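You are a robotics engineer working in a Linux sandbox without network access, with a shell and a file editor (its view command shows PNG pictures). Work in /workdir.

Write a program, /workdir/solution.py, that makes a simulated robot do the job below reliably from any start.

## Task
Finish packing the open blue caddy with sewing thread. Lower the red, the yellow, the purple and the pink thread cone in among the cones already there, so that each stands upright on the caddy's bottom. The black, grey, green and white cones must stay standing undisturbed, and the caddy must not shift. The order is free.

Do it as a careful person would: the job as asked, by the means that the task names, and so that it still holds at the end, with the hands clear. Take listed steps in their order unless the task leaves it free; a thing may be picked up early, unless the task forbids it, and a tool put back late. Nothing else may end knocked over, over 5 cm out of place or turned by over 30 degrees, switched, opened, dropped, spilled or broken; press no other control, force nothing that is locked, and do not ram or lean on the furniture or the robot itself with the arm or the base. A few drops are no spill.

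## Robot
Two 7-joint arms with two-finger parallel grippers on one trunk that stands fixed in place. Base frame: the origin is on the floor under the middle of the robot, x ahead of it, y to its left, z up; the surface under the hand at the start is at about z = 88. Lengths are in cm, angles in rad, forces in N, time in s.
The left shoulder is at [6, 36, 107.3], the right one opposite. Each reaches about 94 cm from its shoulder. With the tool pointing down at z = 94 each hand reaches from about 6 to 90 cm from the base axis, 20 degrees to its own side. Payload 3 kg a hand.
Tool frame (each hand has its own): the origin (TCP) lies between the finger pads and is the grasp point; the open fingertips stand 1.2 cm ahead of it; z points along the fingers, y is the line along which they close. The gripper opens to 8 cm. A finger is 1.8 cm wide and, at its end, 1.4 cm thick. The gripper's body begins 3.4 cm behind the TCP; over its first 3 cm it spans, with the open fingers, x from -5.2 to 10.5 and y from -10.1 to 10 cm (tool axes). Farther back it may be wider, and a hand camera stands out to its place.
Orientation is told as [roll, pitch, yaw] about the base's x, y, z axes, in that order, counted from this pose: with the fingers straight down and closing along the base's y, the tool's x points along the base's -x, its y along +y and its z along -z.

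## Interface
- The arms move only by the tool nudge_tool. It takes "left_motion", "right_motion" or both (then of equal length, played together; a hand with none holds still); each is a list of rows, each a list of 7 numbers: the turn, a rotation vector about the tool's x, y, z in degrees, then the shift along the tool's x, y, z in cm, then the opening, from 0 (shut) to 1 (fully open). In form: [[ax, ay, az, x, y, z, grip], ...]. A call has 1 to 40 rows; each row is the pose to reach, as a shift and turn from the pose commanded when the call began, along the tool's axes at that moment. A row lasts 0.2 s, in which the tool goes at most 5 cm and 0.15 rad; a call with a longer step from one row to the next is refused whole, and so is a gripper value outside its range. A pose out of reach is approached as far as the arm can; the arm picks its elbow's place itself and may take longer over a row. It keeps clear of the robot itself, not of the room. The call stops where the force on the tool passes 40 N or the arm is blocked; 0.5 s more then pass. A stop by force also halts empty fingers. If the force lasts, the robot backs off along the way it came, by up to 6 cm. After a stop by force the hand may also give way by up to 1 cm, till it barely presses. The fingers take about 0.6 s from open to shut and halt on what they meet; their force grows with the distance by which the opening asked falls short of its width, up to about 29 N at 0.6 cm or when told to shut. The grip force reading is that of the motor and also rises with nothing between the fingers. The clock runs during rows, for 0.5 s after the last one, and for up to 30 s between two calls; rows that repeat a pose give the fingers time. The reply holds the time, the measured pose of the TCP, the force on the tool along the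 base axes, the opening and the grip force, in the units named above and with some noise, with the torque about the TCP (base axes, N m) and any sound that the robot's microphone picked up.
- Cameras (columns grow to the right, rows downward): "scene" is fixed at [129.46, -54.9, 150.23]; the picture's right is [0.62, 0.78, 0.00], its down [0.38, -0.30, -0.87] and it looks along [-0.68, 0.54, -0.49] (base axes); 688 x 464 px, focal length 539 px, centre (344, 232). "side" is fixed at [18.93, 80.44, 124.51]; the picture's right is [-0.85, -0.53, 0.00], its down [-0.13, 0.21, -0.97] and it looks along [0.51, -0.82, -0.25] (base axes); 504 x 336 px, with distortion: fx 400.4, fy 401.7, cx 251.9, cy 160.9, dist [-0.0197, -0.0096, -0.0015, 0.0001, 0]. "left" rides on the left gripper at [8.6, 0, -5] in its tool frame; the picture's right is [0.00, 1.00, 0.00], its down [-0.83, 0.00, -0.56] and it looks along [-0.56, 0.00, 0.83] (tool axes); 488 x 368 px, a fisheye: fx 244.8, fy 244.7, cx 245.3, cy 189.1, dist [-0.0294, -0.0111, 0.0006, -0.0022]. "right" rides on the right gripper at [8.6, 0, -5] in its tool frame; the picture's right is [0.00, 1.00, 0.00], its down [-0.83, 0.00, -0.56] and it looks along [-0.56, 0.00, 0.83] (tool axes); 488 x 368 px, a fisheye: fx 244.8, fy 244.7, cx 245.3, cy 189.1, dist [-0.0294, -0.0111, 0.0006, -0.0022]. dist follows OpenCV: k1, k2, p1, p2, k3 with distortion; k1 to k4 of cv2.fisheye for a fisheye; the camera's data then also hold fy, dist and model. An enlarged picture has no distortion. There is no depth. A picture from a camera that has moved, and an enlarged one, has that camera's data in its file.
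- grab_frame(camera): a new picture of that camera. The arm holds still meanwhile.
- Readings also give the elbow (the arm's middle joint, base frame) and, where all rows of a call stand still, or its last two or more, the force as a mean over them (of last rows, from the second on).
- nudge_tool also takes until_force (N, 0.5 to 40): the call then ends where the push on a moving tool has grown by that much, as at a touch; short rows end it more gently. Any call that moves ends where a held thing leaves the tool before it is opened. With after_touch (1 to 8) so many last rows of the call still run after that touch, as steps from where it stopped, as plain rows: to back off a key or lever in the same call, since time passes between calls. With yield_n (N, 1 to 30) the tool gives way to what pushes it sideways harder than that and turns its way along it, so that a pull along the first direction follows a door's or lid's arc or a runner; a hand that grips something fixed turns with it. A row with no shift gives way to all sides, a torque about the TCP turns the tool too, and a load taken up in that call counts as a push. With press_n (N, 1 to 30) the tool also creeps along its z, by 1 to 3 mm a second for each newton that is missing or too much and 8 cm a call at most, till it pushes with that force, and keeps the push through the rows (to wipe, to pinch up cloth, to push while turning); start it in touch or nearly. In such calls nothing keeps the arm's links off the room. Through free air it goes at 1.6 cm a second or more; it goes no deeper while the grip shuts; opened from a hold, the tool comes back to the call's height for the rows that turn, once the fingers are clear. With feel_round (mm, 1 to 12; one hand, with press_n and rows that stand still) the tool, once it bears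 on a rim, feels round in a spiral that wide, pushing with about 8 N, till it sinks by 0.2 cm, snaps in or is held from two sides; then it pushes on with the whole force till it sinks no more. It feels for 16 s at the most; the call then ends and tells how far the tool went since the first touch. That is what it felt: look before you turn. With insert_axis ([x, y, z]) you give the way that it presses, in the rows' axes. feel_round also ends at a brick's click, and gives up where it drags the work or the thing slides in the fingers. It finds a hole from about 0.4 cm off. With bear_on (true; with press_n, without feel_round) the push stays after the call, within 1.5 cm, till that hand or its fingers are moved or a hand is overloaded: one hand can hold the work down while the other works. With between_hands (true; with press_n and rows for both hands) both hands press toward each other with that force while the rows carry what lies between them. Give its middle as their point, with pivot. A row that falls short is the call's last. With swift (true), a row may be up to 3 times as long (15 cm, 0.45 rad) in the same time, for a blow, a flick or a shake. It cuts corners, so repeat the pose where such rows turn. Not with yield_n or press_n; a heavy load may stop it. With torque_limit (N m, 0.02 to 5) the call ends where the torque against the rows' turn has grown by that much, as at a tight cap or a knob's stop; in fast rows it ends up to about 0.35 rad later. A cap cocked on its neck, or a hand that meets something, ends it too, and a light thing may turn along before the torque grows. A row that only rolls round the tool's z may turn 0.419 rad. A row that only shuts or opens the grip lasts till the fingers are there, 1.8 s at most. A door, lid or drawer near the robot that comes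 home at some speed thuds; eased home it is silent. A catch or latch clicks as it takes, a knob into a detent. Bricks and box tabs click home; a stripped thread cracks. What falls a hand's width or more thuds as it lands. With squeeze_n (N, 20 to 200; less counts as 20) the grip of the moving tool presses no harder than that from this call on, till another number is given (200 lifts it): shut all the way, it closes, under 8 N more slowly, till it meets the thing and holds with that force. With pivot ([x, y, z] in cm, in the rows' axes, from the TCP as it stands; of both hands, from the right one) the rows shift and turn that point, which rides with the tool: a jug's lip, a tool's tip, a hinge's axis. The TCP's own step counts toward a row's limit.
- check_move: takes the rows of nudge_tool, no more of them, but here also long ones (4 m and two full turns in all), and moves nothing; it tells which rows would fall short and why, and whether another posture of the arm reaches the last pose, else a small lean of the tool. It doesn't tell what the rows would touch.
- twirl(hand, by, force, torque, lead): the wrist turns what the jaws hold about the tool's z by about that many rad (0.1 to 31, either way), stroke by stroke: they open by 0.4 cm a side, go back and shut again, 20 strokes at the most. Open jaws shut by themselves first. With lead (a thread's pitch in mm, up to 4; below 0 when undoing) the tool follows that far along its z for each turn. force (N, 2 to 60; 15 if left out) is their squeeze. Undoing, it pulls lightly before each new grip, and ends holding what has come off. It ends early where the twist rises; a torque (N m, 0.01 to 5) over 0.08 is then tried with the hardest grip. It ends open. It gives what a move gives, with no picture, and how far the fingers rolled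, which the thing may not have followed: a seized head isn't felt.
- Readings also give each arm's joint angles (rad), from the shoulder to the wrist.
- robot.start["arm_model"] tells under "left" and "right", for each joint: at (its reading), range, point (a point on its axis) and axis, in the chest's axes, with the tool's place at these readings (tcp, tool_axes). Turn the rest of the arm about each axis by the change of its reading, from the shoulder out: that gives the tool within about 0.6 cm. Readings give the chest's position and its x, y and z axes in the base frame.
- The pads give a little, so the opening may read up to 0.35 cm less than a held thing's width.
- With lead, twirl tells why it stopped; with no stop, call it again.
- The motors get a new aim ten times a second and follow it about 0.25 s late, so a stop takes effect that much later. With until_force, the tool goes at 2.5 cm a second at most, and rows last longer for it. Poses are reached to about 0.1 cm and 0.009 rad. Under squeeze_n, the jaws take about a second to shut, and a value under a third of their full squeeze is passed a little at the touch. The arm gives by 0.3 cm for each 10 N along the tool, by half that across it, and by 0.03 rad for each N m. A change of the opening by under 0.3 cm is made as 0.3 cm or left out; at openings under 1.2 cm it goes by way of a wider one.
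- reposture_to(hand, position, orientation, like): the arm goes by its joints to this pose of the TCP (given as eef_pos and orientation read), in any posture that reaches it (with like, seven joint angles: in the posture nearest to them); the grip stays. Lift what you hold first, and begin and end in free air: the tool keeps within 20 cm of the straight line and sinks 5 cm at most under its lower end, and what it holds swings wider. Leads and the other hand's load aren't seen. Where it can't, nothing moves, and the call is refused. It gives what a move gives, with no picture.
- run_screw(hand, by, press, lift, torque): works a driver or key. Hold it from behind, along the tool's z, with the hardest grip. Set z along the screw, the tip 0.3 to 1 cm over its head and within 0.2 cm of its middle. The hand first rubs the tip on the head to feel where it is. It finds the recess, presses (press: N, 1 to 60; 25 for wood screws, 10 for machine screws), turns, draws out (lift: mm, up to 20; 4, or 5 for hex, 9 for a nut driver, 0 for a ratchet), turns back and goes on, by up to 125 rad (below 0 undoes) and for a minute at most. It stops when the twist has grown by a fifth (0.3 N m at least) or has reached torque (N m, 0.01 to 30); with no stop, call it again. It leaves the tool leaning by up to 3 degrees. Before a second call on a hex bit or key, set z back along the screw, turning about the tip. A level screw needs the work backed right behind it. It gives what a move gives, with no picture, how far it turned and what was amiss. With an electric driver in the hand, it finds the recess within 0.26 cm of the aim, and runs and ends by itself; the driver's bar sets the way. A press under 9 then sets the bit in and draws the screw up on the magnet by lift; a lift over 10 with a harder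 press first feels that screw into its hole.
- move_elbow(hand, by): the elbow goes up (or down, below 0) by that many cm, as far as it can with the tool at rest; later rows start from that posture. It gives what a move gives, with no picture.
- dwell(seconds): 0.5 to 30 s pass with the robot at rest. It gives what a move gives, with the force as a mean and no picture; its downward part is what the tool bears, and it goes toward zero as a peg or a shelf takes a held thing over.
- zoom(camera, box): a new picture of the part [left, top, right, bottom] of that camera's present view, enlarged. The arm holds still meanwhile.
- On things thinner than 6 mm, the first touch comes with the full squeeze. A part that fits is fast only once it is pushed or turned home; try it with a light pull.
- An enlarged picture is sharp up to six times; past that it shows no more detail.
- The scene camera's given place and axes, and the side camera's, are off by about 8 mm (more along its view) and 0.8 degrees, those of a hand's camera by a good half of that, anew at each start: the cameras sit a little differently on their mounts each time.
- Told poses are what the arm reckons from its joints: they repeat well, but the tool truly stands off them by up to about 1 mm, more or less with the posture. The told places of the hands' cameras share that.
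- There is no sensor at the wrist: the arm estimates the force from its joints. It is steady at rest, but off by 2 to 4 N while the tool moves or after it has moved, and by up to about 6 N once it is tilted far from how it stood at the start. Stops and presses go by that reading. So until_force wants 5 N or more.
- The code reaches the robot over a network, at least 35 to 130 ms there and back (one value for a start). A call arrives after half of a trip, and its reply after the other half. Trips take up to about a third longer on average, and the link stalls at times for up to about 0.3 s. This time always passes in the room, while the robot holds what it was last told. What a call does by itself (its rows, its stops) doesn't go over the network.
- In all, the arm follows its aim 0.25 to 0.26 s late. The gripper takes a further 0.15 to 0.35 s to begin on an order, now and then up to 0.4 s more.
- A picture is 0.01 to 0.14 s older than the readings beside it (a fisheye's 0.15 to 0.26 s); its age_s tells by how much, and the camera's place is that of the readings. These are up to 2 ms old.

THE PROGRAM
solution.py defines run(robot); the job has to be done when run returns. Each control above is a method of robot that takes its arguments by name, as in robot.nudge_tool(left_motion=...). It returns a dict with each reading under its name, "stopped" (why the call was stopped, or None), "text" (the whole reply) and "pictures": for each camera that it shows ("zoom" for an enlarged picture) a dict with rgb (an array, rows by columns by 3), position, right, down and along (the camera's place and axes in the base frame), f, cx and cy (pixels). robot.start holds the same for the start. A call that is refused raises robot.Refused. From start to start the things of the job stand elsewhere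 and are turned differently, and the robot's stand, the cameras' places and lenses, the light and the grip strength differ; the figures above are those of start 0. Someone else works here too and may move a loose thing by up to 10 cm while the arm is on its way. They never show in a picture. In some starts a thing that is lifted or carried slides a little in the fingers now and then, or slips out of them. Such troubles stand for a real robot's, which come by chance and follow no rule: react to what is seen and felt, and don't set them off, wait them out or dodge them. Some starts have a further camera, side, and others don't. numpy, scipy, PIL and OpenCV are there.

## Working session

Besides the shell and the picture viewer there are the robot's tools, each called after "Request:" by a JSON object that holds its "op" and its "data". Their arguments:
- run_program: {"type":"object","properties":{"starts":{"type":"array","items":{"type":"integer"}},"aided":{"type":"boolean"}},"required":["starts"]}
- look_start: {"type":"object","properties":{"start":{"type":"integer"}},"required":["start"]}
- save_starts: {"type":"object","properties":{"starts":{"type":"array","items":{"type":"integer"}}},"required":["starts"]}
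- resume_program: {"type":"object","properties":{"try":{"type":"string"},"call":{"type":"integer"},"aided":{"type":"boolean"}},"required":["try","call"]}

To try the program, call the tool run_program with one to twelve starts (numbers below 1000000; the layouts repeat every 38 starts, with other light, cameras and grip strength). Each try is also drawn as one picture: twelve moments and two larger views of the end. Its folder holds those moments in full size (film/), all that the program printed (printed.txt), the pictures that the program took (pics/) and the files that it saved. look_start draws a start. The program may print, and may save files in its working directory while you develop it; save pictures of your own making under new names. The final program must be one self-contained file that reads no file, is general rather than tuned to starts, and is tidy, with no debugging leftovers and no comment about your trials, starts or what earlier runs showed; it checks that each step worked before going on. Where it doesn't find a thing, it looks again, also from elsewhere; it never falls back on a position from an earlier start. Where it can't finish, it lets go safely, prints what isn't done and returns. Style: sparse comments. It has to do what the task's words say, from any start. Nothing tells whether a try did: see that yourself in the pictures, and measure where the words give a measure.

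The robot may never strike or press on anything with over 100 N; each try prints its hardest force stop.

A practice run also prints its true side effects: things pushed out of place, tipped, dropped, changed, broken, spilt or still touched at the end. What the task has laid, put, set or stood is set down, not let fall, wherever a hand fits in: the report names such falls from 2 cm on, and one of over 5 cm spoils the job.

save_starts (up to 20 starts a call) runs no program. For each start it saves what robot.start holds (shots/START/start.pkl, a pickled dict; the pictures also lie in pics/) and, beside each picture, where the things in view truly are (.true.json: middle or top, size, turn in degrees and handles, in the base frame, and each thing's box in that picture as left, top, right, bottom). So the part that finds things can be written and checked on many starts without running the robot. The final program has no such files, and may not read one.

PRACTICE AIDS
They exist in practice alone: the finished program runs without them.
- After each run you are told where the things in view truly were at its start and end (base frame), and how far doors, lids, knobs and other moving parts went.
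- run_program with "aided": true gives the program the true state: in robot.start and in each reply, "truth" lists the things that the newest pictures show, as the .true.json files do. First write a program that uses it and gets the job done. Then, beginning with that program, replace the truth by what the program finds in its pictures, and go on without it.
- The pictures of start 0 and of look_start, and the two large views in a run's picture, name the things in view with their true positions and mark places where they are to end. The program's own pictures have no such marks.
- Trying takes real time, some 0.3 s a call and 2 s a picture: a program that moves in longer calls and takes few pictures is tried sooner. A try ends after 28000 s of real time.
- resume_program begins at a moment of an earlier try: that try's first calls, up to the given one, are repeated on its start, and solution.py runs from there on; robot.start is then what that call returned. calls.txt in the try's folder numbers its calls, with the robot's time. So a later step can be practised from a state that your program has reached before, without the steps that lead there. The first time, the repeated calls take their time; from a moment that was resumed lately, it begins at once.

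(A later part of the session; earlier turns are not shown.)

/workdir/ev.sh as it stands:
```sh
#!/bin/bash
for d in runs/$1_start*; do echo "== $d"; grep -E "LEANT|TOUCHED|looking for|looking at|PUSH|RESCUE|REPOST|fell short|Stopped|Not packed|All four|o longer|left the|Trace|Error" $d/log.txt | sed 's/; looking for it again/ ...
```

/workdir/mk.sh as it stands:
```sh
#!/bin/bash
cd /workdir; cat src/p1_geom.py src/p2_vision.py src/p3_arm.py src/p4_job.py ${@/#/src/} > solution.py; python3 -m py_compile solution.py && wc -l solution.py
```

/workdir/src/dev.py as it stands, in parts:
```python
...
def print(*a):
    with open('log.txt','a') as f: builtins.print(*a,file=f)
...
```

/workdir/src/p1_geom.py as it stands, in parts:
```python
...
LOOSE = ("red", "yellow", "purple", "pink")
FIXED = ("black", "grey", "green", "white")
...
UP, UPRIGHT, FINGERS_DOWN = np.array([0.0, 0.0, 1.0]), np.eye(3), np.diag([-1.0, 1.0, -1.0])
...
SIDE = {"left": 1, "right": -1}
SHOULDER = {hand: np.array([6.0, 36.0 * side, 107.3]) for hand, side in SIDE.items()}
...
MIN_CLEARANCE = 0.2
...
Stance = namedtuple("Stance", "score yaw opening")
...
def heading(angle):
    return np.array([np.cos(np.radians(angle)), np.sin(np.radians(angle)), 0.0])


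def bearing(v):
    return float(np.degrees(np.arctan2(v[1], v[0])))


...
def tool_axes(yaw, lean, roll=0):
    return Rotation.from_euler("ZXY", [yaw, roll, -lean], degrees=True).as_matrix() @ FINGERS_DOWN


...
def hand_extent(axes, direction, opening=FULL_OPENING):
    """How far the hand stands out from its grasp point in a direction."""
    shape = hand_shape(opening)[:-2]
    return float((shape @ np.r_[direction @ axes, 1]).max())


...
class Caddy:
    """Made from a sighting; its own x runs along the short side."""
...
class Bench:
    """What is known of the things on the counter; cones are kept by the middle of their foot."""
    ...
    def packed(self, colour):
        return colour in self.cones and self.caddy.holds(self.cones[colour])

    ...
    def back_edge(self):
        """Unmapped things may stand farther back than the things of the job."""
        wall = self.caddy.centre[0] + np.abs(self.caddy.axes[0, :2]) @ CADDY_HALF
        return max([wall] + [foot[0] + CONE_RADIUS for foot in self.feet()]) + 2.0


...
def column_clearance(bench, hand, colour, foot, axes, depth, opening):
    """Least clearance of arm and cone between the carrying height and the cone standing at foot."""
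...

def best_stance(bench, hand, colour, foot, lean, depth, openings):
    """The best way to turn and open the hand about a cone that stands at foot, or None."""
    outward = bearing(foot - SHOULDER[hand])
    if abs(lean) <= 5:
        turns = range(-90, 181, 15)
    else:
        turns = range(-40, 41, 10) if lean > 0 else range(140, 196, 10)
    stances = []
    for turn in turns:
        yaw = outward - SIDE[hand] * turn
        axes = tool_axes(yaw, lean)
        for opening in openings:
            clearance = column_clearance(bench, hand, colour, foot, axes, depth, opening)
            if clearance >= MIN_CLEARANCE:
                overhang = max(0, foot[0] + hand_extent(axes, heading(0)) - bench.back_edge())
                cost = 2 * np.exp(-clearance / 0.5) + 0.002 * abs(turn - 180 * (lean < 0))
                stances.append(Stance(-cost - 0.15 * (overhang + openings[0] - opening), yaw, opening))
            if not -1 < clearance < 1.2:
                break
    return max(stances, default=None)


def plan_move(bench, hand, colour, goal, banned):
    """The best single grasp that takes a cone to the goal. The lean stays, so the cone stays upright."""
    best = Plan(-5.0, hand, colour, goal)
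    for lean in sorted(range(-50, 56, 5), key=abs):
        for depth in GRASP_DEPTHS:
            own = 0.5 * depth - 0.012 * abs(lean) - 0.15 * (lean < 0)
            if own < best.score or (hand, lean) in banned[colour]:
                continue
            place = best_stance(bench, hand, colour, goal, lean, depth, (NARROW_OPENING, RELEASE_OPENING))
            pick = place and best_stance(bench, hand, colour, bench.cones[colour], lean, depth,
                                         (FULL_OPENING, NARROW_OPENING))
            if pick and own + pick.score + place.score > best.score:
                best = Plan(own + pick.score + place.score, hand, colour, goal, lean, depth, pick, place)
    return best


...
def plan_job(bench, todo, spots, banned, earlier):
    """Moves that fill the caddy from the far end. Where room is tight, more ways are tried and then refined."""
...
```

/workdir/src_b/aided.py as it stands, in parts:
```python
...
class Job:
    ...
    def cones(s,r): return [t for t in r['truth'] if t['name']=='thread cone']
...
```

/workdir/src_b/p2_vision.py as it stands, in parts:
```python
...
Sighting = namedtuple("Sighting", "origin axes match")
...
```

```bash
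cd /workdir; python3 - <<'E'
p='src/p1_geom.py'; t=open(p).read()
old=t[t.index('def best_stance'):t.index('def plan_move')]
new='''def best_stance(bench, hand, colour, foot, lean, depth, openings):
    """The best way to turn and open the hand about a cone that stands at foot, or None."""
    outward = bearing(foot - SHOULDER[hand])
    if abs(lean) <= 5:
        turns = range(-90, 181, 15)
    else:
        turns = range(-40, 61, 10) if lean > 0 else range(120, 196, 10)
    stances = []
    for turn in turns:
        yaw, twist = outward - SIDE[hand] * turn, abs(turn - 180 * (lean < 0))
        axes = tool_axes(yaw, lean)
        for opening in openings:
            clearance = column_clearance(bench, hand, colour, foot, axes, depth, opening)
            if clearance >= MIN_CLEARANCE:
                overhang = max(0, foot[0] + hand_extent(axes, heading(0)) - bench.back_edge())
                cost = 2 * np.exp(-clearance / 0.5) + 0.002 * twist + 0.5 * (twist > 40 and abs(lean) > 5)
                stances.append(Stance(-cost - 0.15 * (overhang + openings[0] - opening), yaw, opening))
            if not -1 < clearance < 1.2:
                break
    return max(stances, default=None)


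'''
open(p,'w').write(t.replace(old,new))
E
./mk.sh dev.py; cat > t38.py <<'E'
exec(open('src/p1_geom.py').read()); exec(open('src/p2_vision.py').read())
import time
c=np.array([82.97,-2.1,88.4]); fixed=[c+[sx*6.5,sy*10.5,0] for sx in(-1,1) for sy in(-1,1)]
for y in (16.55,16.62,16.7,16.8):
    b=Bench(Caddy(Sighting(c,UPRIGHT,1)),dict(zip(FIXED,fixed)),dict(red=np.array([94.28,32.54,88]),yellow=np.array([91.3,y,88]),pink=np.array([83.3,-32.8,88]),purple=np.array([88.57,-2.6,88.4])))
    spots=[np.array([x,y,88.]) for x,y in((54,50),(54,38),(55,24),(56,10),(54,-12),(54,-28),(52,-40),(74,-25),(72,24))]
    banned={k:set() for k in LOOSE}; W=[]; t=time.time()
    for _ in range(6):
        todo=[k for k in LOOSE if not b.packed(k)]
        if not todo: break
        W=plan_job(b,todo,spots,banned,W); p=next((p for p in W if p.pick),None)
        if not p: print('fail',todo); break
        print(y,p.colour,p.goal.round(1),round(p.score,2),p.lean,p.depth,np.round(p.pick,2),np.round(p.place,2),round(time.time()-t),flush=True); b.cones[p.colour]=p.goal
E
timeout 570 python3 t38.py
```

```text
1168 solution.py
16.55 pink [82.6 -7.7 88.4] 0.85 10 2.4 [-0.1   2.37  8.  ] [-0.13 10.24  6.6 ] 90
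16.55 red [77.7 -1.9 88.4] 0.41 30 2.4 [-0.1  -2.24  8.  ] [ -0.33 -37.9    6.6 ] 129
fail ['yellow']
16.62 red [83.2  2.9 88.4] -0.0 -40 2.4 [-1.2000e-01 -1.8224e+02  8.0000e+00] [  -0.45 -183.23    6.6 ] 100
16.62 pink [82.3 -7.4 88.4] 0.79 10 2.4 [-0.1   2.37  8.  ] [-0.19 10.52  6.6 ] 139
16.62 yellow [76.3 -3.1 88.4] -2.4 45 2.4 [ -2.51 -62.8    6.6 ] [-0.55  0.91  6.6 ] 152
16.7 red [83.2  2.9 88.4] -0.0 -40 2.4 [-1.2000e-01 -1.8224e+02  8.0000e+00] [  -0.45 -183.23    6.6 ] 81
16.7 pink [82.3 -7.4 88.4] 0.79 10 2.4 [-0.1   2.37  8.  ] [-0.19 10.52  6.6 ] 119
16.7 yellow [76.3 -3.1 88.4] -2.22 45 2.4 [ -2.33 -62.75   6.6 ] [-0.55  0.91  6.6 ] 133
16.8 red [83.2  2.9 88.4] -0.0 -40 2.4 [-1.2000e-01 -1.8224e+02  8.0000e+00] [  -0.45 -183.23    6.6 ] 87
16.8 pink [82.3 -7.4 88.4] 0.79 10 2.4 [-0.1   2.37  8.  ] [-0.19 10.52  6.6 ] 134
```

Request:
{"op": "run_program", "data": {"starts": [103,84,85,86,87,88,89,90,91,92,93,94], "aided": true}}

```text
start 103: the program ran to its end; ended at 310 s after 146 calls; force stops 0; side effects: none; picture: runs/030_start103/film.png
truly, at the start (base frame, cm): thread cone middle [94.2, 32.7, 93.7], turned -117.0 degrees; room caddy top [83.0, -2.0, 88.3], turned -90.0 degrees; thread cone middle [84.0, 21.1, 93.7], turned -92.0 degrees; thread cone middle [59.2, -20.7, 93.7], turned 58.0 degrees; thread cone middle [83.3, -32.8, 93.7], turned -64.0 degrees; thread cone middle [89.5, 8.5, 94.1], turned 180.0 degrees; thread cone middle [89.5, -12.5, 94.1], turned 180.0 degrees; thread cone middle [76.5, 8.5, 94.1], turned 180.0 degrees; thread cone middle [76.5, -12.5, 94.1], turned 180.0 degrees; room caddy middle [83.0, -2.0, 93.0], turned -90.0 degrees; laundry list pad middle [73.0, -48.0, 88.4],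 turned -86.0 degrees
truly, at the end (base frame, cm): thread cone middle [77.2, -2.2, 94.1], turned -143.0 degrees; room caddy top [83.0, -2.0, 88.3], turned -90.0 degrees; thread cone middle [83.3, 3.5, 94.1], turned -81.0 degrees; thread cone middle [88.9, -2.6, 94.1], turned 44.0 degrees; thread cone middle [82.9, -7.9, 94.1], turned -56.0 degrees; thread cone middle [89.5, 8.5, 94.1], turned 180.0 degrees; thread cone middle [89.5, -12.5, 94.1], turned 180.0 degrees; thread cone middle [76.5, 8.5, 94.1], turned 180.0 degrees; thread cone middle [76.5, -12.5, 94.1], turned 180.0 degrees; laundry list pad middle [73.0, -48.0, 88.4], turned -86.0 degrees
truly, parts that move: bag sealer timer dial turns from -80 (shut) to 80 (open) degrees: -80 at the start, -80 to -80 on the way, -80 at the end; tickets drawer slides from 0 (shut) to 390 (open) mm: 0 at the start, 0 to 0 on the way, 0 at the end; bag sealer arm turns from 0 (shut) to 18 (open) degrees: -0 at the start, -0 to -0 on the way, -0 at the end; ticket printer power switch turns from 0 (shut) to 24 (open) degrees: -0 at the start, -0 to -0 on the way, -0 at the end; ticket printer print key slides from 0 (shut) to 3 (open) mm: -0 at the start, -0 to -0 on the way, -0 at the end

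start 84: the program ran to its end; ended at 294 s after 140 calls; force stops 0; side effects: none; picture: runs/030_start84/film.png
truly, at the start (base frame, cm): thread cone middle [54.2, 31.4, 93.7], turned -122.0 degrees; room caddy top [75.0, -13.1, 88.3], turned -90.0 degrees; thread cone middle [61.4, 16.9, 93.7], turned 8.0 degrees; thread cone middle [53.6, -17.8, 93.7], turned -11.0 degrees; thread cone middle [88.8, -49.8, 93.7], turned -67.0 degrees; thread cone middle [81.5, -2.6, 94.1], turned 180.0 degrees; thread cone middle [81.5, -23.6, 94.1], turned 180.0 degrees; thread cone middle [68.5, -2.6, 94.1], turned 180.0 degrees; thread cone middle [68.5, -23.6, 94.1], turned 180.0 degrees; film sleeve middle [75.0, 40.0, 88.0], its own corners [[85.0, 53.0, 88.0], [65.0, 53.0, 88.0], [65.0, 27.0, 88.0], [85.0, 27.0, 88.0]], 100% lying open; room caddy middle [75.0, -13.1, 93.0], turned -90.0 degrees; bag sealer timer dial middle [96.8, 25.0, 91.2], turned to -80.0 degrees (shut -80.0, open 80.0); bag sealer arm middle [102.0, 35.7, 103.9], turned to -0.0 degrees (shut 0.0, open 18.0); laundry list pad middle [68.0, -53.0, 88.4], turned -86.0 degrees
truly, at the end (base frame, cm): thread cone middle [75.1, -7.7, 94.1], turned -118.0 degrees; room caddy top [75.0, -13.1, 88.3], turned -90.0 degrees; thread cone middle [69.1, -13.3, 94.1], turned -11.0 degrees; thread cone middle [80.9, -13.4, 94.1], turned -60.0 degrees; thread cone middle [74.9, -18.9, 94.1], turned -54.0 degrees; thread cone middle [81.5, -2.6, 94.1], turned 180.0 degrees; thread cone middle [81.5, -23.6, 94.1], turned 180.0 degrees; thread cone middle [68.5, -2.6, 94.1], turned 180.0 degrees; thread cone middle [68.5, -23.6, 94.1], turned 180.0 degrees; laundry list pad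 middle [68.0, -53.0, 88.4], turned -86.0 degrees; film sleeve middle [75.0, 40.0, 88.0], its own corners [[85.0, 53.0, 88.0], [65.0, 53.0, 88.0], [65.0, 27.0, 88.0], [85.0, 27.0, 88.0]], 100% lying open
truly, parts that move: bag sealer timer dial turns from -80 (shut) to 80 (open) degrees: -80 at the start, -80 to -80 on the way, -80 at the end; bag sealer arm turns from 0 (shut) to 18 (open) degrees: -0 at the start, -0 to -0 on the way, -0 at the end; tickets drawer slides from 0 (shut) to 390 (open) mm: 0 at the start, 0 to 0 on the way, 0 at the end; ticket printer power switch turns from 0 (shut) to 24 (open) degrees: -0 at the start, -0 to -0 on the way, -0 at the end; ticket printer print key slides from 0 (shut) to 3 (open) mm: -0 at the start, -0 to -0 on the way, -0 at the end; ticket printer lid turns from 0 (shut) to 95 (open) degrees: -0 at the start, -0 to -0 on the way, -0 at the end

start 85: the program ran to its end; ended at 292 s after 145 calls; force stops 0; side effects: none; picture: runs/030_start85/film.png
truly, at the start (base frame, cm): thread cone middle [65.1, 26.9, 93.7], turned 33.0 degrees; room caddy top [72.7, 3.0, 88.3], turned -90.0 degrees; thread cone middle [80.3, 30.5, 93.7], turned 5.0 degrees; thread cone middle [66.8, -18.6, 93.7], turned 147.0 degrees; thread cone middle [85.1, -18.9, 93.7], turned -144.0 degrees; thread cone middle [79.2, 13.5, 94.1], turned 180.0 degrees; thread cone middle [79.2, -7.5, 94.1], turned 180.0 degrees; thread cone middle [66.2, 13.5, 94.1], turned 180.0 degrees; thread cone middle [66.2, -7.5, 94.1], turned 180.0 degrees; room caddy middle [72.7, 3.0, 93.0], turned -90.0 degrees; laundry list pad middle [73.0, -43.0, 88.4], turned -86.0 degrees
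truly, at the end (base frame, cm): thread cone middle [78.5, 3.1, 94.1], turned 8.0 degrees; room caddy top [72.7, 3.0, 88.3], turned -90.0 degrees; thread cone middle [72.6, 8.9, 94.1], turned -14.0 degrees; thread cone middle [72.5, -2.8, 94.1], turned 113.0 degrees; thread cone middle [66.8, 3.2, 94.1], turned -154.0 degrees; thread cone middle [79.2, 13.5, 94.1], turned 180.0 degrees; thread cone middle [79.2, -7.5, 94.1], turned 180.0 degrees; thread cone middle [66.2, 13.5, 94.1], turned 180.0 degrees; thread cone middle [66.2, -7.5, 94.1], turned 180.0 degrees; laundry list pad middle [73.0, -43.0, 88.4], turned -86.0 degrees
truly, parts that move: bag sealer timer dial turns from -80 (shut) to 80 (open) degrees: -80 at the start, -80 to -80 on the way, -80 at the end; tickets drawer slides from 0 (shut) to 390 (open) mm: 0 at the start, 0 to 0 on the way, 0 at the end; ticket printer power switch turns from 0 (shut) to 24 (open) degrees: -0 at the start, -0 to -0 on the way, -0 at the end; bag sealer arm turns from 0 (shut) to 18 (open) degrees: -0 at the start, -0 to -0 on the way, -0 at the end

start 86: the program ran to its end; ended at 477 s after 228 calls; force stops 0; side effects: none; picture: runs/030_start86/film.png
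truly, at the start (base frame, cm): thread cone middle [53.9, 28.5, 93.7], turned -71.0 degrees; room caddy top [84.8, -2.0, 88.3], turned -90.0 degrees; thread cone middle [91.0, 37.4, 93.7], turned -158.0 degrees; thread cone middle [82.9, -46.3, 93.7], turned 53.0 degrees; thread cone middle [82.2, -32.8, 93.7], turned 58.0 degrees; thread cone middle [91.3, 8.5, 94.1], turned 180.0 degrees; thread cone middle [91.3, -12.5, 94.1], turned 180.0 degrees; thread cone middle [78.3, 8.5, 94.1], turned 180.0 degrees; thread cone middle [78.3, -12.5, 94.1], turned 180.0 degrees; room caddy middle [84.8, -2.0, 93.0], turned -90.0 degrees; laundry list pad middle [68.0, -48.0, 88.4], turned -86.0 degrees; film sleeve middle [75.0, 45.0, 88.0], its own corners [[85.0, 58.0, 88.0], [65.0, 58.0, 88.0], [65.0, 32.0, 88.0], [85.0, 32.0, 88.0]], 100% lying open
truly, at the end (base frame, cm): thread cone middle [85.0, 3.5, 94.1], turned -64.0 degrees; room caddy top [84.8, -2.0, 88.3], turned -90.0 degrees; thread cone middle [78.9, -1.9, 94.1], turned 175.0 degrees; thread cone middle [84.4, -8.4, 94.1], turned 73.0 degrees; thread cone middle [90.2, -3.2, 94.1], turned 59.0 degrees; thread cone middle [91.3, 8.5, 94.1], turned 180.0 degrees; thread cone middle [91.3, -12.5, 94.1], turned 180.0 degrees; thread cone middle [78.3, 8.5, 94.1], turned 180.0 degrees; thread cone middle [78.3, -12.5, 94.1], turned 180.0 degrees; laundry list pad middle [68.0, -48.0, 88.4], turned -86.0 degrees; film sleeve middle [75.0, 45.0, 88.0], its own corners [[85.0, 58.0, 88.0], [65.0, 58.0, 88.0], [65.0, 32.0, 88.0], [85.0, 32.0, 88.0]], 100% lying open
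truly, parts that move: bag sealer timer dial turns from -80 (shut) to 80 (open) degrees: -80 at the start, -80 to -80 on the way, -80 at the end; bag sealer arm turns from 0 (shut) to 18 (open) degrees: -0 at the start, -0 to -0 on the way, -0 at the end; ticket printer power switch turns from 0 (shut) to 24 (open) degrees: -0 at the start, -0 to -0 on the way, -0 at the end; ticket printer print key slides from 0 (shut) to 3 (open) mm: -0 at the start, -0 to -0 on the way, -0 at the end; ticket printer lid turns from 0 (shut) to 95 (open) degrees: -0 at the start, -0 to -0 on the way, -0 at the end; tickets drawer slides from 0 (shut) to 390 (open) mm: 0 at the start, 0 to 0 on the way, 0 at the end

start 87: the program ran to its end; ended at 294 s after 144 calls; force stops 0; side effects: none; picture: runs/030_start87/film.png
truly, at the start (base frame, cm): thread cone middle [67.0, 21.2, 93.7], turned 96.0 degrees; room caddy top [78.8, -7.0, 88.3], turned -90.0 degrees; thread cone middle [86.2, 16.2, 93.7], turned -2.0 degrees; thread cone middle [56.1, -11.8, 93.7], turned -153.0 degrees; thread cone middle [70.8, -33.3, 93.7], turned -175.0 degrees; thread cone middle [85.3, 3.5, 94.1], turned 180.0 degrees; thread cone middle [85.3, -17.5, 94.1], turned 180.0 degrees; thread cone middle [72.3, 3.5, 94.1], turned 180.0 degrees; thread cone middle [72.3, -17.5, 94.1], turned 180.0 degrees; film sleeve middle [75.0, 40.0, 88.0], its own corners [[85.0, 53.0, 88.0], [65.0, 53.0, 88.0], [65.0, 27.0, 88.0], [85.0, 27.0, 88.0]], 100% lying open; room caddy middle [78.8, -7.0, 93.0], turned -90.0 degrees; bag sealer timer dial middle [96.8, 25.0, 91.2], turned to -80.0 degrees (shut -80.0, open 80.0); bag sealer arm middle [102.0, 35.7, 103.9], turned to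 -0.0 degrees (shut 0.0, open 18.0); laundry list pad middle [68.0, -53.0, 88.4], turned -86.0 degrees
truly, at the end (base frame, cm): thread cone middle [79.1, -1.4, 94.1], turned 93.0 degrees; room caddy top [78.8, -7.0, 88.3], turned -90.0 degrees; thread cone middle [72.9, -6.9, 94.1], turned -11.0 degrees; thread cone middle [84.7, -7.0, 94.1], turned -138.0 degrees; thread cone middle [78.8, -12.6, 94.1], turned -84.0 degrees; thread cone middle [85.3, 3.5, 94.1], turned 180.0 degrees; thread cone middle [85.3, -17.5, 94.1], turned 180.0 degrees; thread cone middle [72.3, 3.5, 94.1], turned 180.0 degrees; thread cone middle [72.3, -17.5, 94.1], turned 180.0 degrees; laundry list pad middle [68.0, -53.0, 88.4], turned -86.0 degrees; film sleeve middle [75.0, 40.0, 88.0], its own corners [[85.0, 53.0, 88.0], [65.0, 53.0, 88.0], [65.0, 27.0, 88.0], [85.0, 27.0, 88.0]], 100% lying open
truly, parts that move: bag sealer timer dial turns from -80 (shut) to 80 (open) degrees: -80 at the start, -80 to -80 on the way, -80 at the end; bag sealer arm turns from 0 (shut) to 18 (open) degrees: -0 at the start, -0 to -0 on the way, -0 at the end; tickets drawer slides from 0 (shut) to 390 (open) mm: 0 at the start, 0 to 0 on the way, 0 at the end

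start 88: the program ran to its end; ended at 334 s after 152 calls; force stops 0; side effects: none; picture: runs/030_start88/film.png
truly, at the start (base frame, cm): thread cone middle [55.6, 15.8, 93.7], turned 175.0 degrees; room caddy top [79.3, -7.0, 88.3], turned -90.0 degrees; thread cone middle [90.4, 25.4, 93.7], turned -168.0 degrees; thread cone middle [59.9, -21.1, 93.7], turned 30.0 degrees; thread cone middle [79.7, -26.9, 93.7], turned 1.0 degrees; thread cone middle [85.8, 3.5, 94.1], turned 180.0 degrees; thread cone middle [85.8, -17.5, 94.1], turned -180.0 degrees; thread cone middle [72.8, 3.5, 94.1], turned -180.0 degrees; thread cone middle [72.8, -17.5, 94.1], turned -180.0 degrees; laundry list pad middle [68.0, -53.0, 88.4], turned -86.0 degrees; room caddy middle [79.3, -7.0, 93.0], turned -90.0 degrees; film sleeve middle [75.0, 40.0, 88.0], its own corners [[85.0, 53.0, 88.0], [65.0, 53.0, 88.0], [65.0, 27.0, 88.0], [85.0, 27.0, 88.0]], 100% lying open
truly, at the end (base frame, cm): thread cone middle [79.3, -1.7, 94.1], turned -169.0 degrees; room caddy top [79.3, -7.0, 88.3], turned -90.0 degrees; thread cone middle [73.3, -7.2, 94.1], turned 167.0 degrees; thread cone middle [85.0, -7.2, 94.1], turned 48.0 degrees; thread cone middle [79.3, -12.8, 94.1], turned 27.0 degrees; thread cone middle [85.8, 3.5, 94.1], turned -180.0 degrees; thread cone middle [85.8, -17.5, 94.1], turned -180.0 degrees; thread cone middle [72.8, 3.5, 94.1], turned -180.0 degrees; thread cone middle [72.8, -17.5, 94.1], turned -180.0 degrees; laundry list pad middle [68.0, -53.0, 88.4], turned -86.0 degrees; film sleeve middle [75.0, 40.0, 88.0], its own corners [[85.0, 53.0, 88.0], [65.0, 53.0, 88.0], [65.0, 27.0, 88.0], [85.0, 27.0, 88.0]], 100% lying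 open
truly, parts that move: bag sealer timer dial turns from -80 (shut) to 80 (open) degrees: -80 at the start, -80 to -80 on the way, -80 at the end; tickets drawer slides from 0 (shut) to 390 (open) mm: 0 at the start, 0 to 0 on the way, 0 at the end; bag sealer arm turns from 0 (shut) to 18 (open) degrees: -0 at the start, -0 to -0 on the way, -0 at the end

start 89: the program ran to its end; ended at 301 s after 148 calls; force stops 0; side effects: none; picture: runs/030_start89/film.png
truly, at the start (base frame, cm): thread cone middle [65.7, 38.1, 93.7], turned 74.0 degrees; room caddy top [80.0, -8.9, 88.3], turned -90.0 degrees; thread cone middle [95.5, 30.3, 93.7], turned 20.0 degrees; thread cone middle [59.9, -20.7, 93.7], turned -58.0 degrees; thread cone middle [82.8, -35.3, 93.7], turned 36.0 degrees; thread cone middle [86.5, 1.6, 94.1], turned 180.0 degrees; thread cone middle [86.5, -19.4, 94.1], turned 180.0 degrees; thread cone middle [73.5, 1.6, 94.1], turned 180.0 degrees; thread cone middle [73.5, -19.4, 94.1], turned 180.0 degrees; room caddy middle [80.0, -8.9, 93.0], turned -90.0 degrees; laundry list pad middle [73.0, -48.0, 88.4], turned -86.0 degrees; film sleeve middle [80.0, 45.0, 88.0], its own corners [[90.0, 58.0, 88.0], [70.0, 58.0, 88.0], [70.0, 32.0, 88.0], [90.0, 32.0, 88.0]], 100% lying open
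truly, at the end (base frame, cm): thread cone middle [80.1, -3.3, 94.1], turned 75.0 degrees; room caddy top [80.0, -8.9, 88.3], turned -90.0 degrees; thread cone middle [74.2, -8.9, 94.1], turned -10.0 degrees; thread cone middle [85.8, -8.9, 94.1], turned -36.0 degrees; thread cone middle [79.9, -14.7, 94.1], turned 126.0 degrees; thread cone middle [86.5, 1.6, 94.1], turned 180.0 degrees; thread cone middle [86.5, -19.4, 94.1], turned 180.0 degrees; thread cone middle [73.5, 1.6, 94.1], turned 180.0 degrees; thread cone middle [73.5, -19.4, 94.1], turned 180.0 degrees; laundry list pad middle [73.0, -48.0, 88.4], turned -86.0 degrees
truly, parts that move: tickets drawer slides from 0 (shut) to 390 (open) mm: 0 at the start, 0 to 0 on the way, 0 at the end; bag sealer arm turns from 0 (shut) to 18 (open) degrees: -0 at the start, -0 to -0 on the way, -0 at the end; bag sealer timer dial turns from -80 (shut) to 80 (open) degrees: -80 at the start, -80 to -80 on the way, -80 at the end; ticket printer power switch turns from 0 (shut) to 24 (open) degrees: -0 at the start, -0 to -0 on the way, -0 at the end; ticket printer print key slides from 0 (shut) to 3 (open) mm: -0 at the start, -0 to -0 on the way, -0 at the end

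start 90: the program ran to its end; ended at 308 s after 153 calls; force stops 0; side effects: none; picture: runs/030_start90/film.png
truly, at the start (base frame, cm): thread cone middle [63.2, 22.0, 93.7], turned 59.0 degrees; room caddy top [83.7, -2.0, 88.3], turned -90.0 degrees; thread cone middle [91.9, 44.1, 93.7], turned 45.0 degrees; thread cone middle [78.1, -26.5, 93.7], turned -90.0 degrees; thread cone middle [92.8, -44.8, 93.7], turned 38.0 degrees; thread cone middle [90.2, 8.5, 94.1], turned 180.0 degrees; thread cone middle [90.2, -12.5, 94.1], turned 180.0 degrees; thread cone middle [77.2, 8.5, 94.1], turned 180.0 degrees; thread cone middle [77.2, -12.5, 94.1], turned 180.0 degrees; laundry list pad middle [68.0, -48.0, 88.4], turned -86.0 degrees; room caddy middle [83.7, -2.0, 93.0], turned -90.0 degrees; film sleeve middle [75.0, 45.0, 88.0], its own corners [[85.0, 58.0, 88.0], [65.0, 58.0, 88.0], [65.0, 32.0, 88.0], [85.0, 32.0, 88.0]], 100% lying open
truly, at the end (base frame, cm): thread cone middle [83.7, 3.7, 94.1], turned 80.0 degrees; room caddy top [83.7, -2.0, 88.3], turned -90.0 degrees; thread cone middle [77.9, -1.9, 94.1], turned 12.0 degrees; thread cone middle [83.5, -7.9, 94.1], turned -87.0 degrees; thread cone middle [89.4, -2.3, 94.1], turned 39.0 degrees; thread cone middle [90.2, 8.5, 94.1], turned 180.0 degrees; thread cone middle [90.2, -12.5, 94.1], turned 180.0 degrees; thread cone middle [77.2, 8.5, 94.1], turned 180.0 degrees; thread cone middle [77.2, -12.5, 94.1], turned 180.0 degrees; laundry list pad middle [68.0, -48.0, 88.4], turned -86.0 degrees; film sleeve middle [75.0, 45.0, 88.0], its own corners [[85.0, 58.0, 88.0], [65.0, 58.0, 88.0], [65.0, 32.0, 88.0], [85.0, 32.0, 88.0]], 100% lying open
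truly, parts that move: bag sealer timer dial turns from -80 (shut) to 80 (open) degrees: -80 at the start, -80 to -80 on the way, -80 at the end; bag sealer arm turns from 0 (shut) to 18 (open) degrees: -0 at the start, -0 to -0 on the way, -0 at the end; ticket printer print key slides from 0 (shut) to 3 (open) mm: -0 at the start, -0 to -0 on the way, -0 at the end; ticket printer power switch turns from 0 (shut) to 24 (open) degrees: -0 at the start, -0 to -0 on the way, -0 at the end; ticket printer lid turns from 0 (shut) to 95 (open) degrees: -0 at the start, -0 to -0 on the way, -0 at the end; tickets drawer slides from 0 (shut) to 390 (open) mm: 0 at the start, 0 to 0 on the way, 0 at the end

start 91: the program ran to its end; ended at 331 s after 154 calls; force stops 0; side effects: none; picture: runs/030_start91/film.png
truly, at the start (base frame, cm): thread cone middle [59.3, 18.7, 93.7], turned 13.0 degrees; room caddy top [64.4, -2.0, 88.3], turned -90.0 degrees; thread cone middle [89.6, 34.4, 93.7], turned 120.0 degrees; thread cone middle [59.7, -27.8, 93.7], turned 19.0 degrees; thread cone middle [92.8, -20.2, 93.7], turned 5.0 degrees; thread cone middle [70.9, 8.5, 94.1], turned -180.0 degrees; thread cone middle [70.9, -12.5, 94.1], turned -180.0 degrees; thread cone middle [57.9, 8.5, 94.1], turned 180.0 degrees; thread cone middle [57.9, -12.5, 94.1], turned 180.0 degrees; room caddy middle [64.4, -2.0, 93.0], turned -90.0 degrees; laundry list pad middle [68.0, -48.0, 88.4], turned -86.0 degrees; film sleeve middle [75.0, 45.0, 88.0], its own corners [[85.0, 58.0, 88.0], [65.0, 58.0, 88.0], [65.0, 32.0, 88.0], [85.0, 32.0, 88.0]], 100% lying open; bag sealer arm middle [102.0, 40.7, 103.9], turned to -0.0 degrees (shut 0.0, open 18.0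)
truly, at the end (base frame, cm): thread cone middle [64.6, 3.7, 94.1], turned 62.0 degrees; room caddy top [64.4, -2.0, 88.3], turned -90.0 degrees; thread cone middle [58.8, -2.0, 94.1], turned 96.0 degrees; thread cone middle [64.5, -7.7, 94.1], turned 97.0 degrees; thread cone middle [70.4, -2.1, 94.1], turned 32.0 degrees; thread cone middle [70.9, 8.5, 94.1], turned 180.0 degrees; thread cone middle [70.9, -12.5, 94.1], turned 180.0 degrees; thread cone middle [57.9, 8.5, 94.1], turned 180.0 degrees; thread cone middle [57.9, -12.5, 94.1], turned 180.0 degrees; laundry list pad middle [68.0, -48.0, 88.4], turned -86.0 degrees; film sleeve middle [75.0, 45.0, 88.0], its own corners [[85.0, 58.0, 88.0], [65.0, 58.0, 88.0], [65.0, 32.0, 88.0], [85.0, 32.0, 88.0]], 100% lying open
truly, parts that move: bag sealer arm turns from 0 (shut) to 18 (open) degrees: -0 at the start, -0 to -0 on the way, -0 at the end; tickets drawer slides from 0 (shut) to 390 (open) mm: 0 at the start, 0 to 0 on the way, 0 at the end; bag sealer timer dial turns from -80 (shut) to 80 (open) degrees: -80 at the start, -80 to -80 on the way, -80 at the end

start 92: the program ran to its end; ended at 293 s after 144 calls; force stops 0; side effects: none; picture: runs/030_start92/film.png
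truly, at the start (base frame, cm): thread cone middle [91.4, 28.9, 93.7], turned -164.0 degrees; room caddy top [82.6, -7.0, 88.3], turned -90.0 degrees; thread cone middle [71.5, 17.0, 93.7], turned -71.0 degrees; thread cone middle [62.6, -19.0, 93.7], turned -131.0 degrees; thread cone middle [84.9, -48.3, 93.7], turned -159.0 degrees; thread cone middle [89.1, 3.5, 94.1], turned 180.0 degrees; thread cone middle [89.1, -17.5, 94.1], turned 180.0 degrees; thread cone middle [76.1, 3.5, 94.1], turned 180.0 degrees; thread cone middle [76.1, -17.5, 94.1], turned 180.0 degrees; laundry list pad middle [68.0, -53.0, 88.4], turned -86.0 degrees; film sleeve middle [75.0, 40.0, 88.0], its own corners [[85.0, 53.0, 88.0], [65.0, 53.0, 88.0], [65.0, 27.0, 88.0], [85.0, 27.0, 88.0]], 100% lying open
truly, at the end (base frame, cm): thread cone middle [76.6, -7.4, 94.1], turned 169.0 degrees; room caddy top [82.6, -7.0, 88.3], turned -90.0 degrees; thread cone middle [82.6, -1.3, 94.1], turned -51.0 degrees; thread cone middle [88.4, -6.9, 94.1], turned -108.0 degrees; thread cone middle [82.7, -12.9, 94.1], turned -136.0 degrees; thread cone middle [89.1, 3.5, 94.1], turned 180.0 degrees; thread cone middle [89.1, -17.5, 94.1], turned 180.0 degrees; thread cone middle [76.1, 3.5, 94.1], turned 180.0 degrees; thread cone middle [76.1, -17.5, 94.1], turned 180.0 degrees; laundry list pad middle [68.0, -53.0, 88.4], turned -86.0 degrees; film sleeve middle [75.0, 40.0, 88.0], its own corners [[85.0, 53.0, 88.0], [65.0, 53.0, 88.0], [65.0, 27.0, 88.0], [85.0, 27.0, 88.0]], 100% lying open
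truly, parts that move: bag sealer timer dial turns from -80 (shut) to 80 (open) degrees: -80 at the start, -80 to -80 on the way, -80 at the end; bag sealer arm turns from 0 (shut) to 18 (open) degrees: -0 at the start, -0 to -0 on the way, -0 at the end; tickets drawer slides from 0 (shut) to 390 (open) mm: 0 at the start, 0 to 0 on the way, 0 at the end; ticket printer print key slides from 0 (shut) to 3 (open) mm: -0 at the start, -0 to -0 on the way, -0 at the end; ticket printer power switch turns from 0 (shut) to 24 (open) degrees: -0 at the start, -0 to -0 on the way, -0 at the end; ticket printer lid turns from 0 (shut) to 95 (open) degrees: -0 at the start, -0 to -0 on the way, -0 at the end

start 93: the program ran to its end; ended at 389 s after 191 calls; force stops 0; side effects: none; picture: runs/030_start93/film.png
truly, at the start (base frame, cm): thread cone middle [58.8, 21.6, 93.7], turned 77.0 degrees; room caddy top [75.0, -3.1, 88.3], turned -90.0 degrees; thread cone middle [88.9, 22.4, 93.7], turned 12.0 degrees; thread cone middle [61.2, -25.8, 93.7], turned 96.0 degrees; thread cone middle [82.7, -45.9, 93.7], turned -97.0 degrees; thread cone middle [81.5, 7.4, 94.1], turned 180.0 degrees; thread cone middle [81.5, -13.6, 94.1], turned 180.0 degrees; thread cone middle [68.5, 7.4, 94.1], turned 180.0 degrees; thread cone middle [68.5, -13.6, 94.1], turned 180.0 degrees; room caddy middle [75.0, -3.1, 93.0], turned -90.0 degrees; film sleeve middle [75.0, 40.0, 88.0], its own corners [[85.0, 53.0, 88.0], [65.0, 53.0, 88.0], [65.0, 27.0, 88.0], [85.0, 27.0, 88.0]], 100% lying open; laundry list pad middle [68.0, -53.0, 88.4], turned -86.0 degrees; bag sealer timer dial middle [96.8, 25.0, 91.2], turned to -80.0 degrees (shut -80.0,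 open 80.0)
truly, at the end (base frame, cm): thread cone middle [75.0, 2.5, 94.1], turned 82.0 degrees; room caddy top [75.0, -3.1, 88.3], turned -90.0 degrees; thread cone middle [69.1, -3.2, 94.1], turned -11.0 degrees; thread cone middle [74.9, -9.0, 94.1], turned 110.0 degrees; thread cone middle [80.9, -3.1, 94.1], turned -57.0 degrees; thread cone middle [81.5, 7.4, 94.1], turned 180.0 degrees; thread cone middle [81.5, -13.6, 94.1], turned 180.0 degrees; thread cone middle [68.5, 7.4, 94.1], turned 180.0 degrees; thread cone middle [68.5, -13.6, 94.1], turned 180.0 degrees; laundry list pad middle [68.0, -53.0, 88.4], turned -86.0 degrees; film sleeve middle [75.0, 40.0, 88.0], its own corners [[85.0, 53.0, 88.0], [65.0, 53.0, 88.0], [65.0, 27.0, 88.0], [85.0, 27.0, 88.0]], 100% lying open
truly, parts that move: bag sealer timer dial turns from -80 (shut) to 80 (open) degrees: -80 at the start, -80 to -80 on the way, -80 at the end; ticket printer print key slides from 0 (shut) to 3 (open) mm: -0 at the start, -0 to -0 on the way, -0 at the end; ticket printer lid turns from 0 (shut) to 95 (open) degrees: -0 at the start, -0 to -0 on the way, -0 at the end; ticket printer power switch turns from 0 (shut) to 24 (open) degrees: -0 at the start, -0 to -0 on the way, -0 at the end; tickets drawer slides from 0 (shut) to 390 (open) mm: 0 at the start, 0 to 0 on the way, 0 at the end; bag sealer arm turns from 0 (shut) to 18 (open) degrees: -0 at the start, -0 to -0 on the way, -0 at the end

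start 94: the program ran to its end; ended at 342 s after 164 calls; force stops 0; side effects: none; picture: runs/030_start94/film.png
truly, at the start (base frame, cm): thread cone middle [58.7, 20.1, 93.7], turned -94.0 degrees; room caddy top [75.0, -16.6, 88.3], turned -90.0 degrees; thread cone middle [88.7, 21.6, 93.7], turned -63.0 degrees; thread cone middle [63.3, -40.3, 93.7], turned 17.0 degrees; thread cone middle [89.7, -56.5, 93.7], turned -43.0 degrees; thread cone middle [81.5, -6.1, 94.1], turned 180.0 degrees; thread cone middle [81.5, -27.1, 94.1], turned 180.0 degrees; thread cone middle [68.5, -6.1, 94.1], turned 180.0 degrees; thread cone middle [68.5, -27.1, 94.1], turned 180.0 degrees; room caddy middle [75.0, -16.6, 93.0], turned -90.0 degrees; laundry list pad middle [68.0, -53.0, 88.4], turned -86.0 degrees
truly, at the end (base frame, cm): thread cone middle [75.0, -11.5, 94.1], turned -70.0 degrees; room caddy top [75.0, -16.6, 88.3], turned -90.0 degrees; thread cone middle [69.1, -17.0, 94.1], turned -76.0 degrees; thread cone middle [74.9, -23.3, 94.1], turned 32.0 degrees; thread cone middle [80.9, -17.0, 94.1], turned 15.0 degrees; thread cone middle [81.5, -6.1, 94.1], turned 180.0 degrees; thread cone middle [81.5, -27.1, 94.1], turned 180.0 degrees; thread cone middle [68.5, -6.1, 94.1], turned 180.0 degrees; thread cone middle [68.5, -27.1, 94.1], turned 180.0 degrees; laundry list pad middle [68.0, -53.0, 88.4], turned -86.0 degrees; film sleeve middle [75.0, 40.0, 88.0], its own corners [[85.0, 53.0, 88.0], [65.0, 53.0, 88.0], [65.0, 27.0, 88.0], [85.0, 27.0, 88.0]], 100% lying open
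truly, parts that move: bag sealer timer dial turns from -80 (shut) to 80 (open) degrees: -80 at the start, -80 to -80 on the way, -80 at the end; tickets drawer slides from 0 (shut) to 390 (open) mm: 0 at the start, 0 to 0 on the way, 0 at the end; bag sealer arm turns from 0 (shut) to 18 (open) degrees: -0 at the start, -0 to -0 on the way, -0 at the end; ticket printer print key slides from 0 (shut) to 3 (open) mm: -0 at the start, -0 to -0 on the way, -0 at the end; ticket printer power switch turns from 0 (shut) to 24 (open) degrees: -0 at the start, -0 to -0 on the way, -0 at the end; ticket printer lid turns from 0 (shut) to 95 (open) degrees: -0 at the start, -0 to -0 on the way, -0 at the end
```

```bash
cd /workdir; ./ev.sh 030 200 | grep -v "All four"; grep PLAN runs/030_start103/log.txt | cut -c1-150; grep -h "hardest" runs/030_*/log.txt | head -3
```

```text
== runs/030_start103
== runs/030_start84
== runs/030_start85
== runs/030_start86
      1 pink: the cone is not where it was
      1   113.2 r tcp[ 82.98 -46.08 107.02] err4.48 y-8 l40 r0 op4.0 f[-1.4, -0.4, -3.6] rel[  0.02  -0.42 -13.32] cone[83.0, -46.5, 93.7] tilt0 row 8 (right hand): the held thing left the tool
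      1 purple: the cone slipped out
      1   287.4 r tcp[ 83.04 -46.36 110.73] err0.77 y-8 l15 r0 op2.36 f[0.4, 0.0, -3.6] rel[ -0.04   0.46 -17.03] cone[83.0, -45.9, 93.7] tilt0 row 11 (right hand): the held thing left the tool
      1 purple: the cone slipped out
      1   334.6 r tcp[ 83.43 -35.17 111.42] err26.29 y-3 l15 r-0 op0.4 f[-0.8, -2.1, -1.3] rel[  0.17  -3.83 -17.72] cone[83.6, -39.0, 93.7] tilt0 row 6 (right hand): the held thing left the tool
      1 purple: the cone slipped out
== runs/030_start87
== runs/030_start88
      1 purple: the cone is not where it was
== runs/030_start89
== runs/030_start90
== runs/030_start91
      1 pink: the cone is not where it was
== runs/030_start92
== runs/030_start93
      1   80.7 r tcp[ 82.69 -45.73 106.34] err5.16 y-7 l10 r0 op3.56 f[-0.3, -0.4, -0.2] rel[  0.01   0.43 -12.64] cone[82.7, -45.3, 93.7] tilt0 row 8 (right hand): the held thing left the tool
      1 pink: the cone slipped out
      1   307.1 r tcp[ 61.2  -25.62 105.96] err5.54 y10 l0 r-0 op3.96 f[-1.8, -1.0, -0.2] rel[  0.3   -0.68 -12.26] cone[61.5, -26.3, 93.7] tilt0 row 8 (right hand): the held thing left the tool
      1 purple: the cone slipped out
== runs/030_start94
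      1   133.9 l tcp[ 88.44  21.54 102.37] err9.34 y-10 l15 r0 op1.76 f[-0.1, 2.4, 0.7] rel[ 0.16 -0.34 -8.67] cone[88.6, 21.2, 93.7] tilt0 row 5 (left hand): the held thing left the tool
      1 yellow: the cone slipped out
PLAN right purple [ 59.06 -20.69  88.  ] [88.56 -2.42 88.4 ] score0.26 lean40 depth2.4 (16, 8.0, 2, 6.6)
PLAN left yellow [84.04 21.03 88.  ] [83.12  3.44 88.4 ] score0.61 lean-15 depth2.4 (-191, 8.0, -183, 6.6)
PLAN right pink [ 83.1  -32.58  88.  ] [82.84 -7.93 88.4 ] score0.79 lean10 depth2.4 (3, 8.0, 10, 6.6)
PLAN left red [94.31 32.59 88.  ] [77.14 -2.11 88.4 ] score0.40 lean30 depth2.4 (-2, 8.0, -28, 6.6)
```

```bash
cd /workdir; grep -E " (15[0-9])\.[0-9] s" runs/029_start103/calls.txt
```

```text
66 154.0 s nudge_tool
67 158.0 s nudge_tool
68 158.2 s grab_frame
```

Request:
{"op": "resume_program", "data": {"try": "029_start103", "call": 67, "aided": true}}

```text
start 103: the program ran to its end; ended at 494 s after 114 calls; force stops 0; side effects: none; picture: runs/031_start103/film.png
truly, at the start (base frame, cm): thread cone middle [94.2, 32.7, 93.7], turned -117.0 degrees; room caddy top [83.0, -2.0, 88.3], turned -90.0 degrees; thread cone middle [84.0, 21.1, 93.7], turned -92.0 degrees; thread cone middle [59.2, -20.7, 93.7], turned 58.0 degrees; thread cone middle [83.3, -32.8, 93.7], turned -64.0 degrees; thread cone middle [89.5, 8.5, 94.1], turned 180.0 degrees; thread cone middle [89.5, -12.5, 94.1], turned 180.0 degrees; thread cone middle [76.5, 8.5, 94.1], turned 180.0 degrees; thread cone middle [76.5, -12.5, 94.1], turned 180.0 degrees; room caddy middle [83.0, -2.0, 93.0], turned -90.0 degrees; laundry list pad middle [73.0, -48.0, 88.4], turned -86.0 degrees
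truly, at the end (base frame, cm): thread cone middle [98.1, 26.0, 93.7], turned -167.0 degrees; room caddy top [83.0, -2.0, 88.3], turned -90.0 degrees; thread cone middle [76.9, -0.3, 94.1], turned -23.0 degrees; thread cone middle [88.6, -2.6, 94.1], turned 44.0 degrees; thread cone middle [81.5, -6.5, 94.1], turned -45.0 degrees; thread cone middle [89.5, 8.5, 94.1], turned 180.0 degrees; thread cone middle [89.5, -12.5, 94.1], turned 180.0 degrees; thread cone middle [76.5, 8.5, 94.1], turned 180.0 degrees; thread cone middle [76.5, -12.5, 94.1], turned 180.0 degrees; laundry list pad middle [73.0, -48.0, 88.4], turned -86.0 degrees
truly, parts that move: bag sealer timer dial turns from -80 (shut) to 80 (open) degrees: -80 at the start, -80 to -80 on the way, -80 at the end; tickets drawer slides from 0 (shut) to 390 (open) mm: 0 at the start, 0 to 0 on the way, 0 at the end; bag sealer arm turns from 0 (shut) to 18 (open) degrees: -0 at the start, -0 to -0 on the way, -0 at the end; ticket printer power switch turns from 0 (shut) to 24 (open) degrees: -0 at the start, -0 to -0 on the way, -0 at the end; ticket printer print key slides from 0 (shut) to 3 (open) mm: -0 at the start, -0 to -0 on the way, -0 at the end
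```

```bash
cd /workdir; ./ev.sh 031 230; grep -E "PLAN|CHECK.*short|SURVEY" runs/031_start103/log.txt | cut -c1-200; grep -B8 -A12 "slipped out" runs/031_start103/log.txt | cut -c1-230
```

```text
== runs/031_start103
      1   161.2 l tcp[ 67.95  15.64 118.91] err5.68 y96 l-14 r-0 op7.99 f[1.1, 1.1, 0.1]  the arm fell short J[-0.53  1.52  2.23  1.41 -1.48  2.01 -3.65]
      1 REPOSTURE left [ 52.    42.04 124.01] [-1.24 -0.66  0.78  2.08  0.6   1.43 -0.9 ] None
      1   266.6 l tcp[ 89.92  24.08 111.41] err21.15 y-180 l-30 r-0 op0.0 f[2.6, 3.8, 0.6] rel[  1.48  -7.28 -17.71] cone[91.4, 16.8, 93.7] tilt0 row 5 (left hand): the held thing left the tool
      1 red: the cone slipped out
      1 Stopped: no grasp fits
      1 Not packed: red
   SURVEY {'left': array([ 0.03,  0.15, -0.16, -0.19,  0.1 , -0.  ]), 'right': array([-0.23, -0.02, -0.87,  0.07, -0.02,  0.  ])} [82.96 -2.07 88.4 ] -0.25560941300434115 {'black': array([89.5,  8.5, 
PLAN left red [94.31 32.56 88.  ] [82.71  4.19 88.4 ] score-0.11 lean-30 depth2.4 (-182, 8.0, -173, 6.6)
PLAN left red [98.94 25.76 88.  ] [84.19  4.03 88.4 ] score-5.00 leanNone depthNone None
PLAN left red [98.94 25.76 88.  ] [83.37  3.75 88.4 ] score-5.00 leanNone depthNone None
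PLAN left red [98.94 25.76 88.  ] [83.41  3.78 88.4 ] score-5.00 leanNone depthNone None
  259.9 l tcp[93.99 32.53 97.16] err0.06 y-182 l-30 r0 op4.9 f[2.4, 2.7, 1.3] rel[ 0.21 -0.03 -3.36] cone[94.2, 32.5, 93.8] tilt1  J[-0.21  1.09  0.5   0.89 -0.57  0.74 -2.92]
  263.3 l tcp[ 93.03  32.48 111.41] err0.14 y-182 l-30 r0 op4.83 f[1.6, 1.7, -0.1] rel[ 0.17 -0.18 -3.51] cone[93.2, 32.3, 107.9] tilt3  J[-0.17  0.98  0.53  0.69 -0.51  1.02 -3.  ]
   look 14 hang_g
   fit hang red [ 92.85  31.89 102.37] moved0.62 m0.56
   HANG [-0.03 -0.19 -9.04] 3.4
  264.9 l tcp[ 92.94  32.52 111.46] err0.05 y-182 l-30 r0 op4.83 f[3.1, 2.9, -2.3] rel[ 0.16 -0.12 -3.46] cone[93.1, 32.4, 108.0] tilt3  J[-0.18  0.98  0.53  0.71 -0.51  1.02 -3.  ]
  266.6 l tcp[ 89.92  24.08 111.41] err21.15 y-180 l-30 r-0 op0.0 f[2.6, 3.8, 0.6] rel[  1.48  -7.28 -17.71] cone[91.4, 16.8, 93.7] tilt0 stopped in row 5 (left hand): the held thing left the tool; the commanded pose is now the  J
  268.1 l tcp[ 89.89  24.1  111.47] err0.07 y-180 l-30 r-0 op5.71 f[2.4, 3.4, 1.1] rel[  1.51  -7.3  -17.77] cone[91.4, 16.8, 93.7] tilt0  J[-0.13  0.81  0.51  1.   -0.56  0.91 -2.76]
red: the cone slipped out; looking for it again
  271.2 l tcp[ 89.89  24.1  111.46] err0.04 y-180 l-30 r-0 op7.99 f[2.4, 3.4, 1.3] rel[  1.51  -7.3  -17.76] cone[91.4, 16.8, 93.7] tilt0  J[-0.13  0.81  0.51  1.   -0.56  0.91 -2.76]
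  275.1 l tcp[ 79.39  25.6  114.24] err0.03 y-94 l-15 r-0 op7.99 f[1.9, 3.5, -1.0] rel[ 12.01  -8.8  -20.54] cone[91.4, 16.8, 93.7] tilt0  J[ 0.11  0.79  0.24  0.72 -0.43  1.69 -1.4 ]
  278.9 l tcp[ 78.54  25.69 116.97] err0.04 y-8 l0 r0 op7.99 f[1.9, 3.1, 2.4]   J[ 0.08  0.73  0.14  0.74 -0.09  1.67  0.03]
   look 15 look_at_<genexpr>
  283.2 l tcp[ 75.27  13.34 116.16] err0.06 y-100 l-15 r0 op7.99 f[0.3, 3.0, 1.9]   J[ 0.28  0.77  0.26  0.71 -0.43  1.75 -1.33]
  287.2 l tcp[ 78.05  -1.05 115.32] err0.09 y-191 l-30 r0 op7.99 f[4.3, 2.1, -0.5] rel[ -1.55   9.55 -21.22] cone[76.5, 8.5, 94.1] tilt0  J[ 0.12  0.65  0.57  1.19 -0.61  0.94 -2.58]
   look 16 look_at_look_into_caddy
   fit contents blue [82.97 -2.14 88.  ] moved0.07 m0.95
   INSPECT set() [('grey', array([ 89.41, -12.65])), ('white', array([ 76.36, -12.59])), ('green', array([76.45,  8.41])), ('purple', array([88.55, -2.6 ])), ('black', array([89.5,  8.5]))]
PLAN left red [98.94 25.76 88.  ] [84.19  4.03 88.4 ] score-5.00 leanNone depthNone None
  321.2 l tcp[ 65.    20.47 119.69] err0.05 y-105 l-9 r0 op7.99 f[1.9, 1.5, 1.0]   J[-0.02  0.17  0.36  1.54 -0.22  1.46 -1.46]
  325.1 l tcp[ 51.97  41.98 124.09] err0.10 y-18 l12 r0 op7.99 f[1.8, 1.5, 1.1]   J[-0.3  -0.42  0.11  2.12  0.15  1.26 -0.54]
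```

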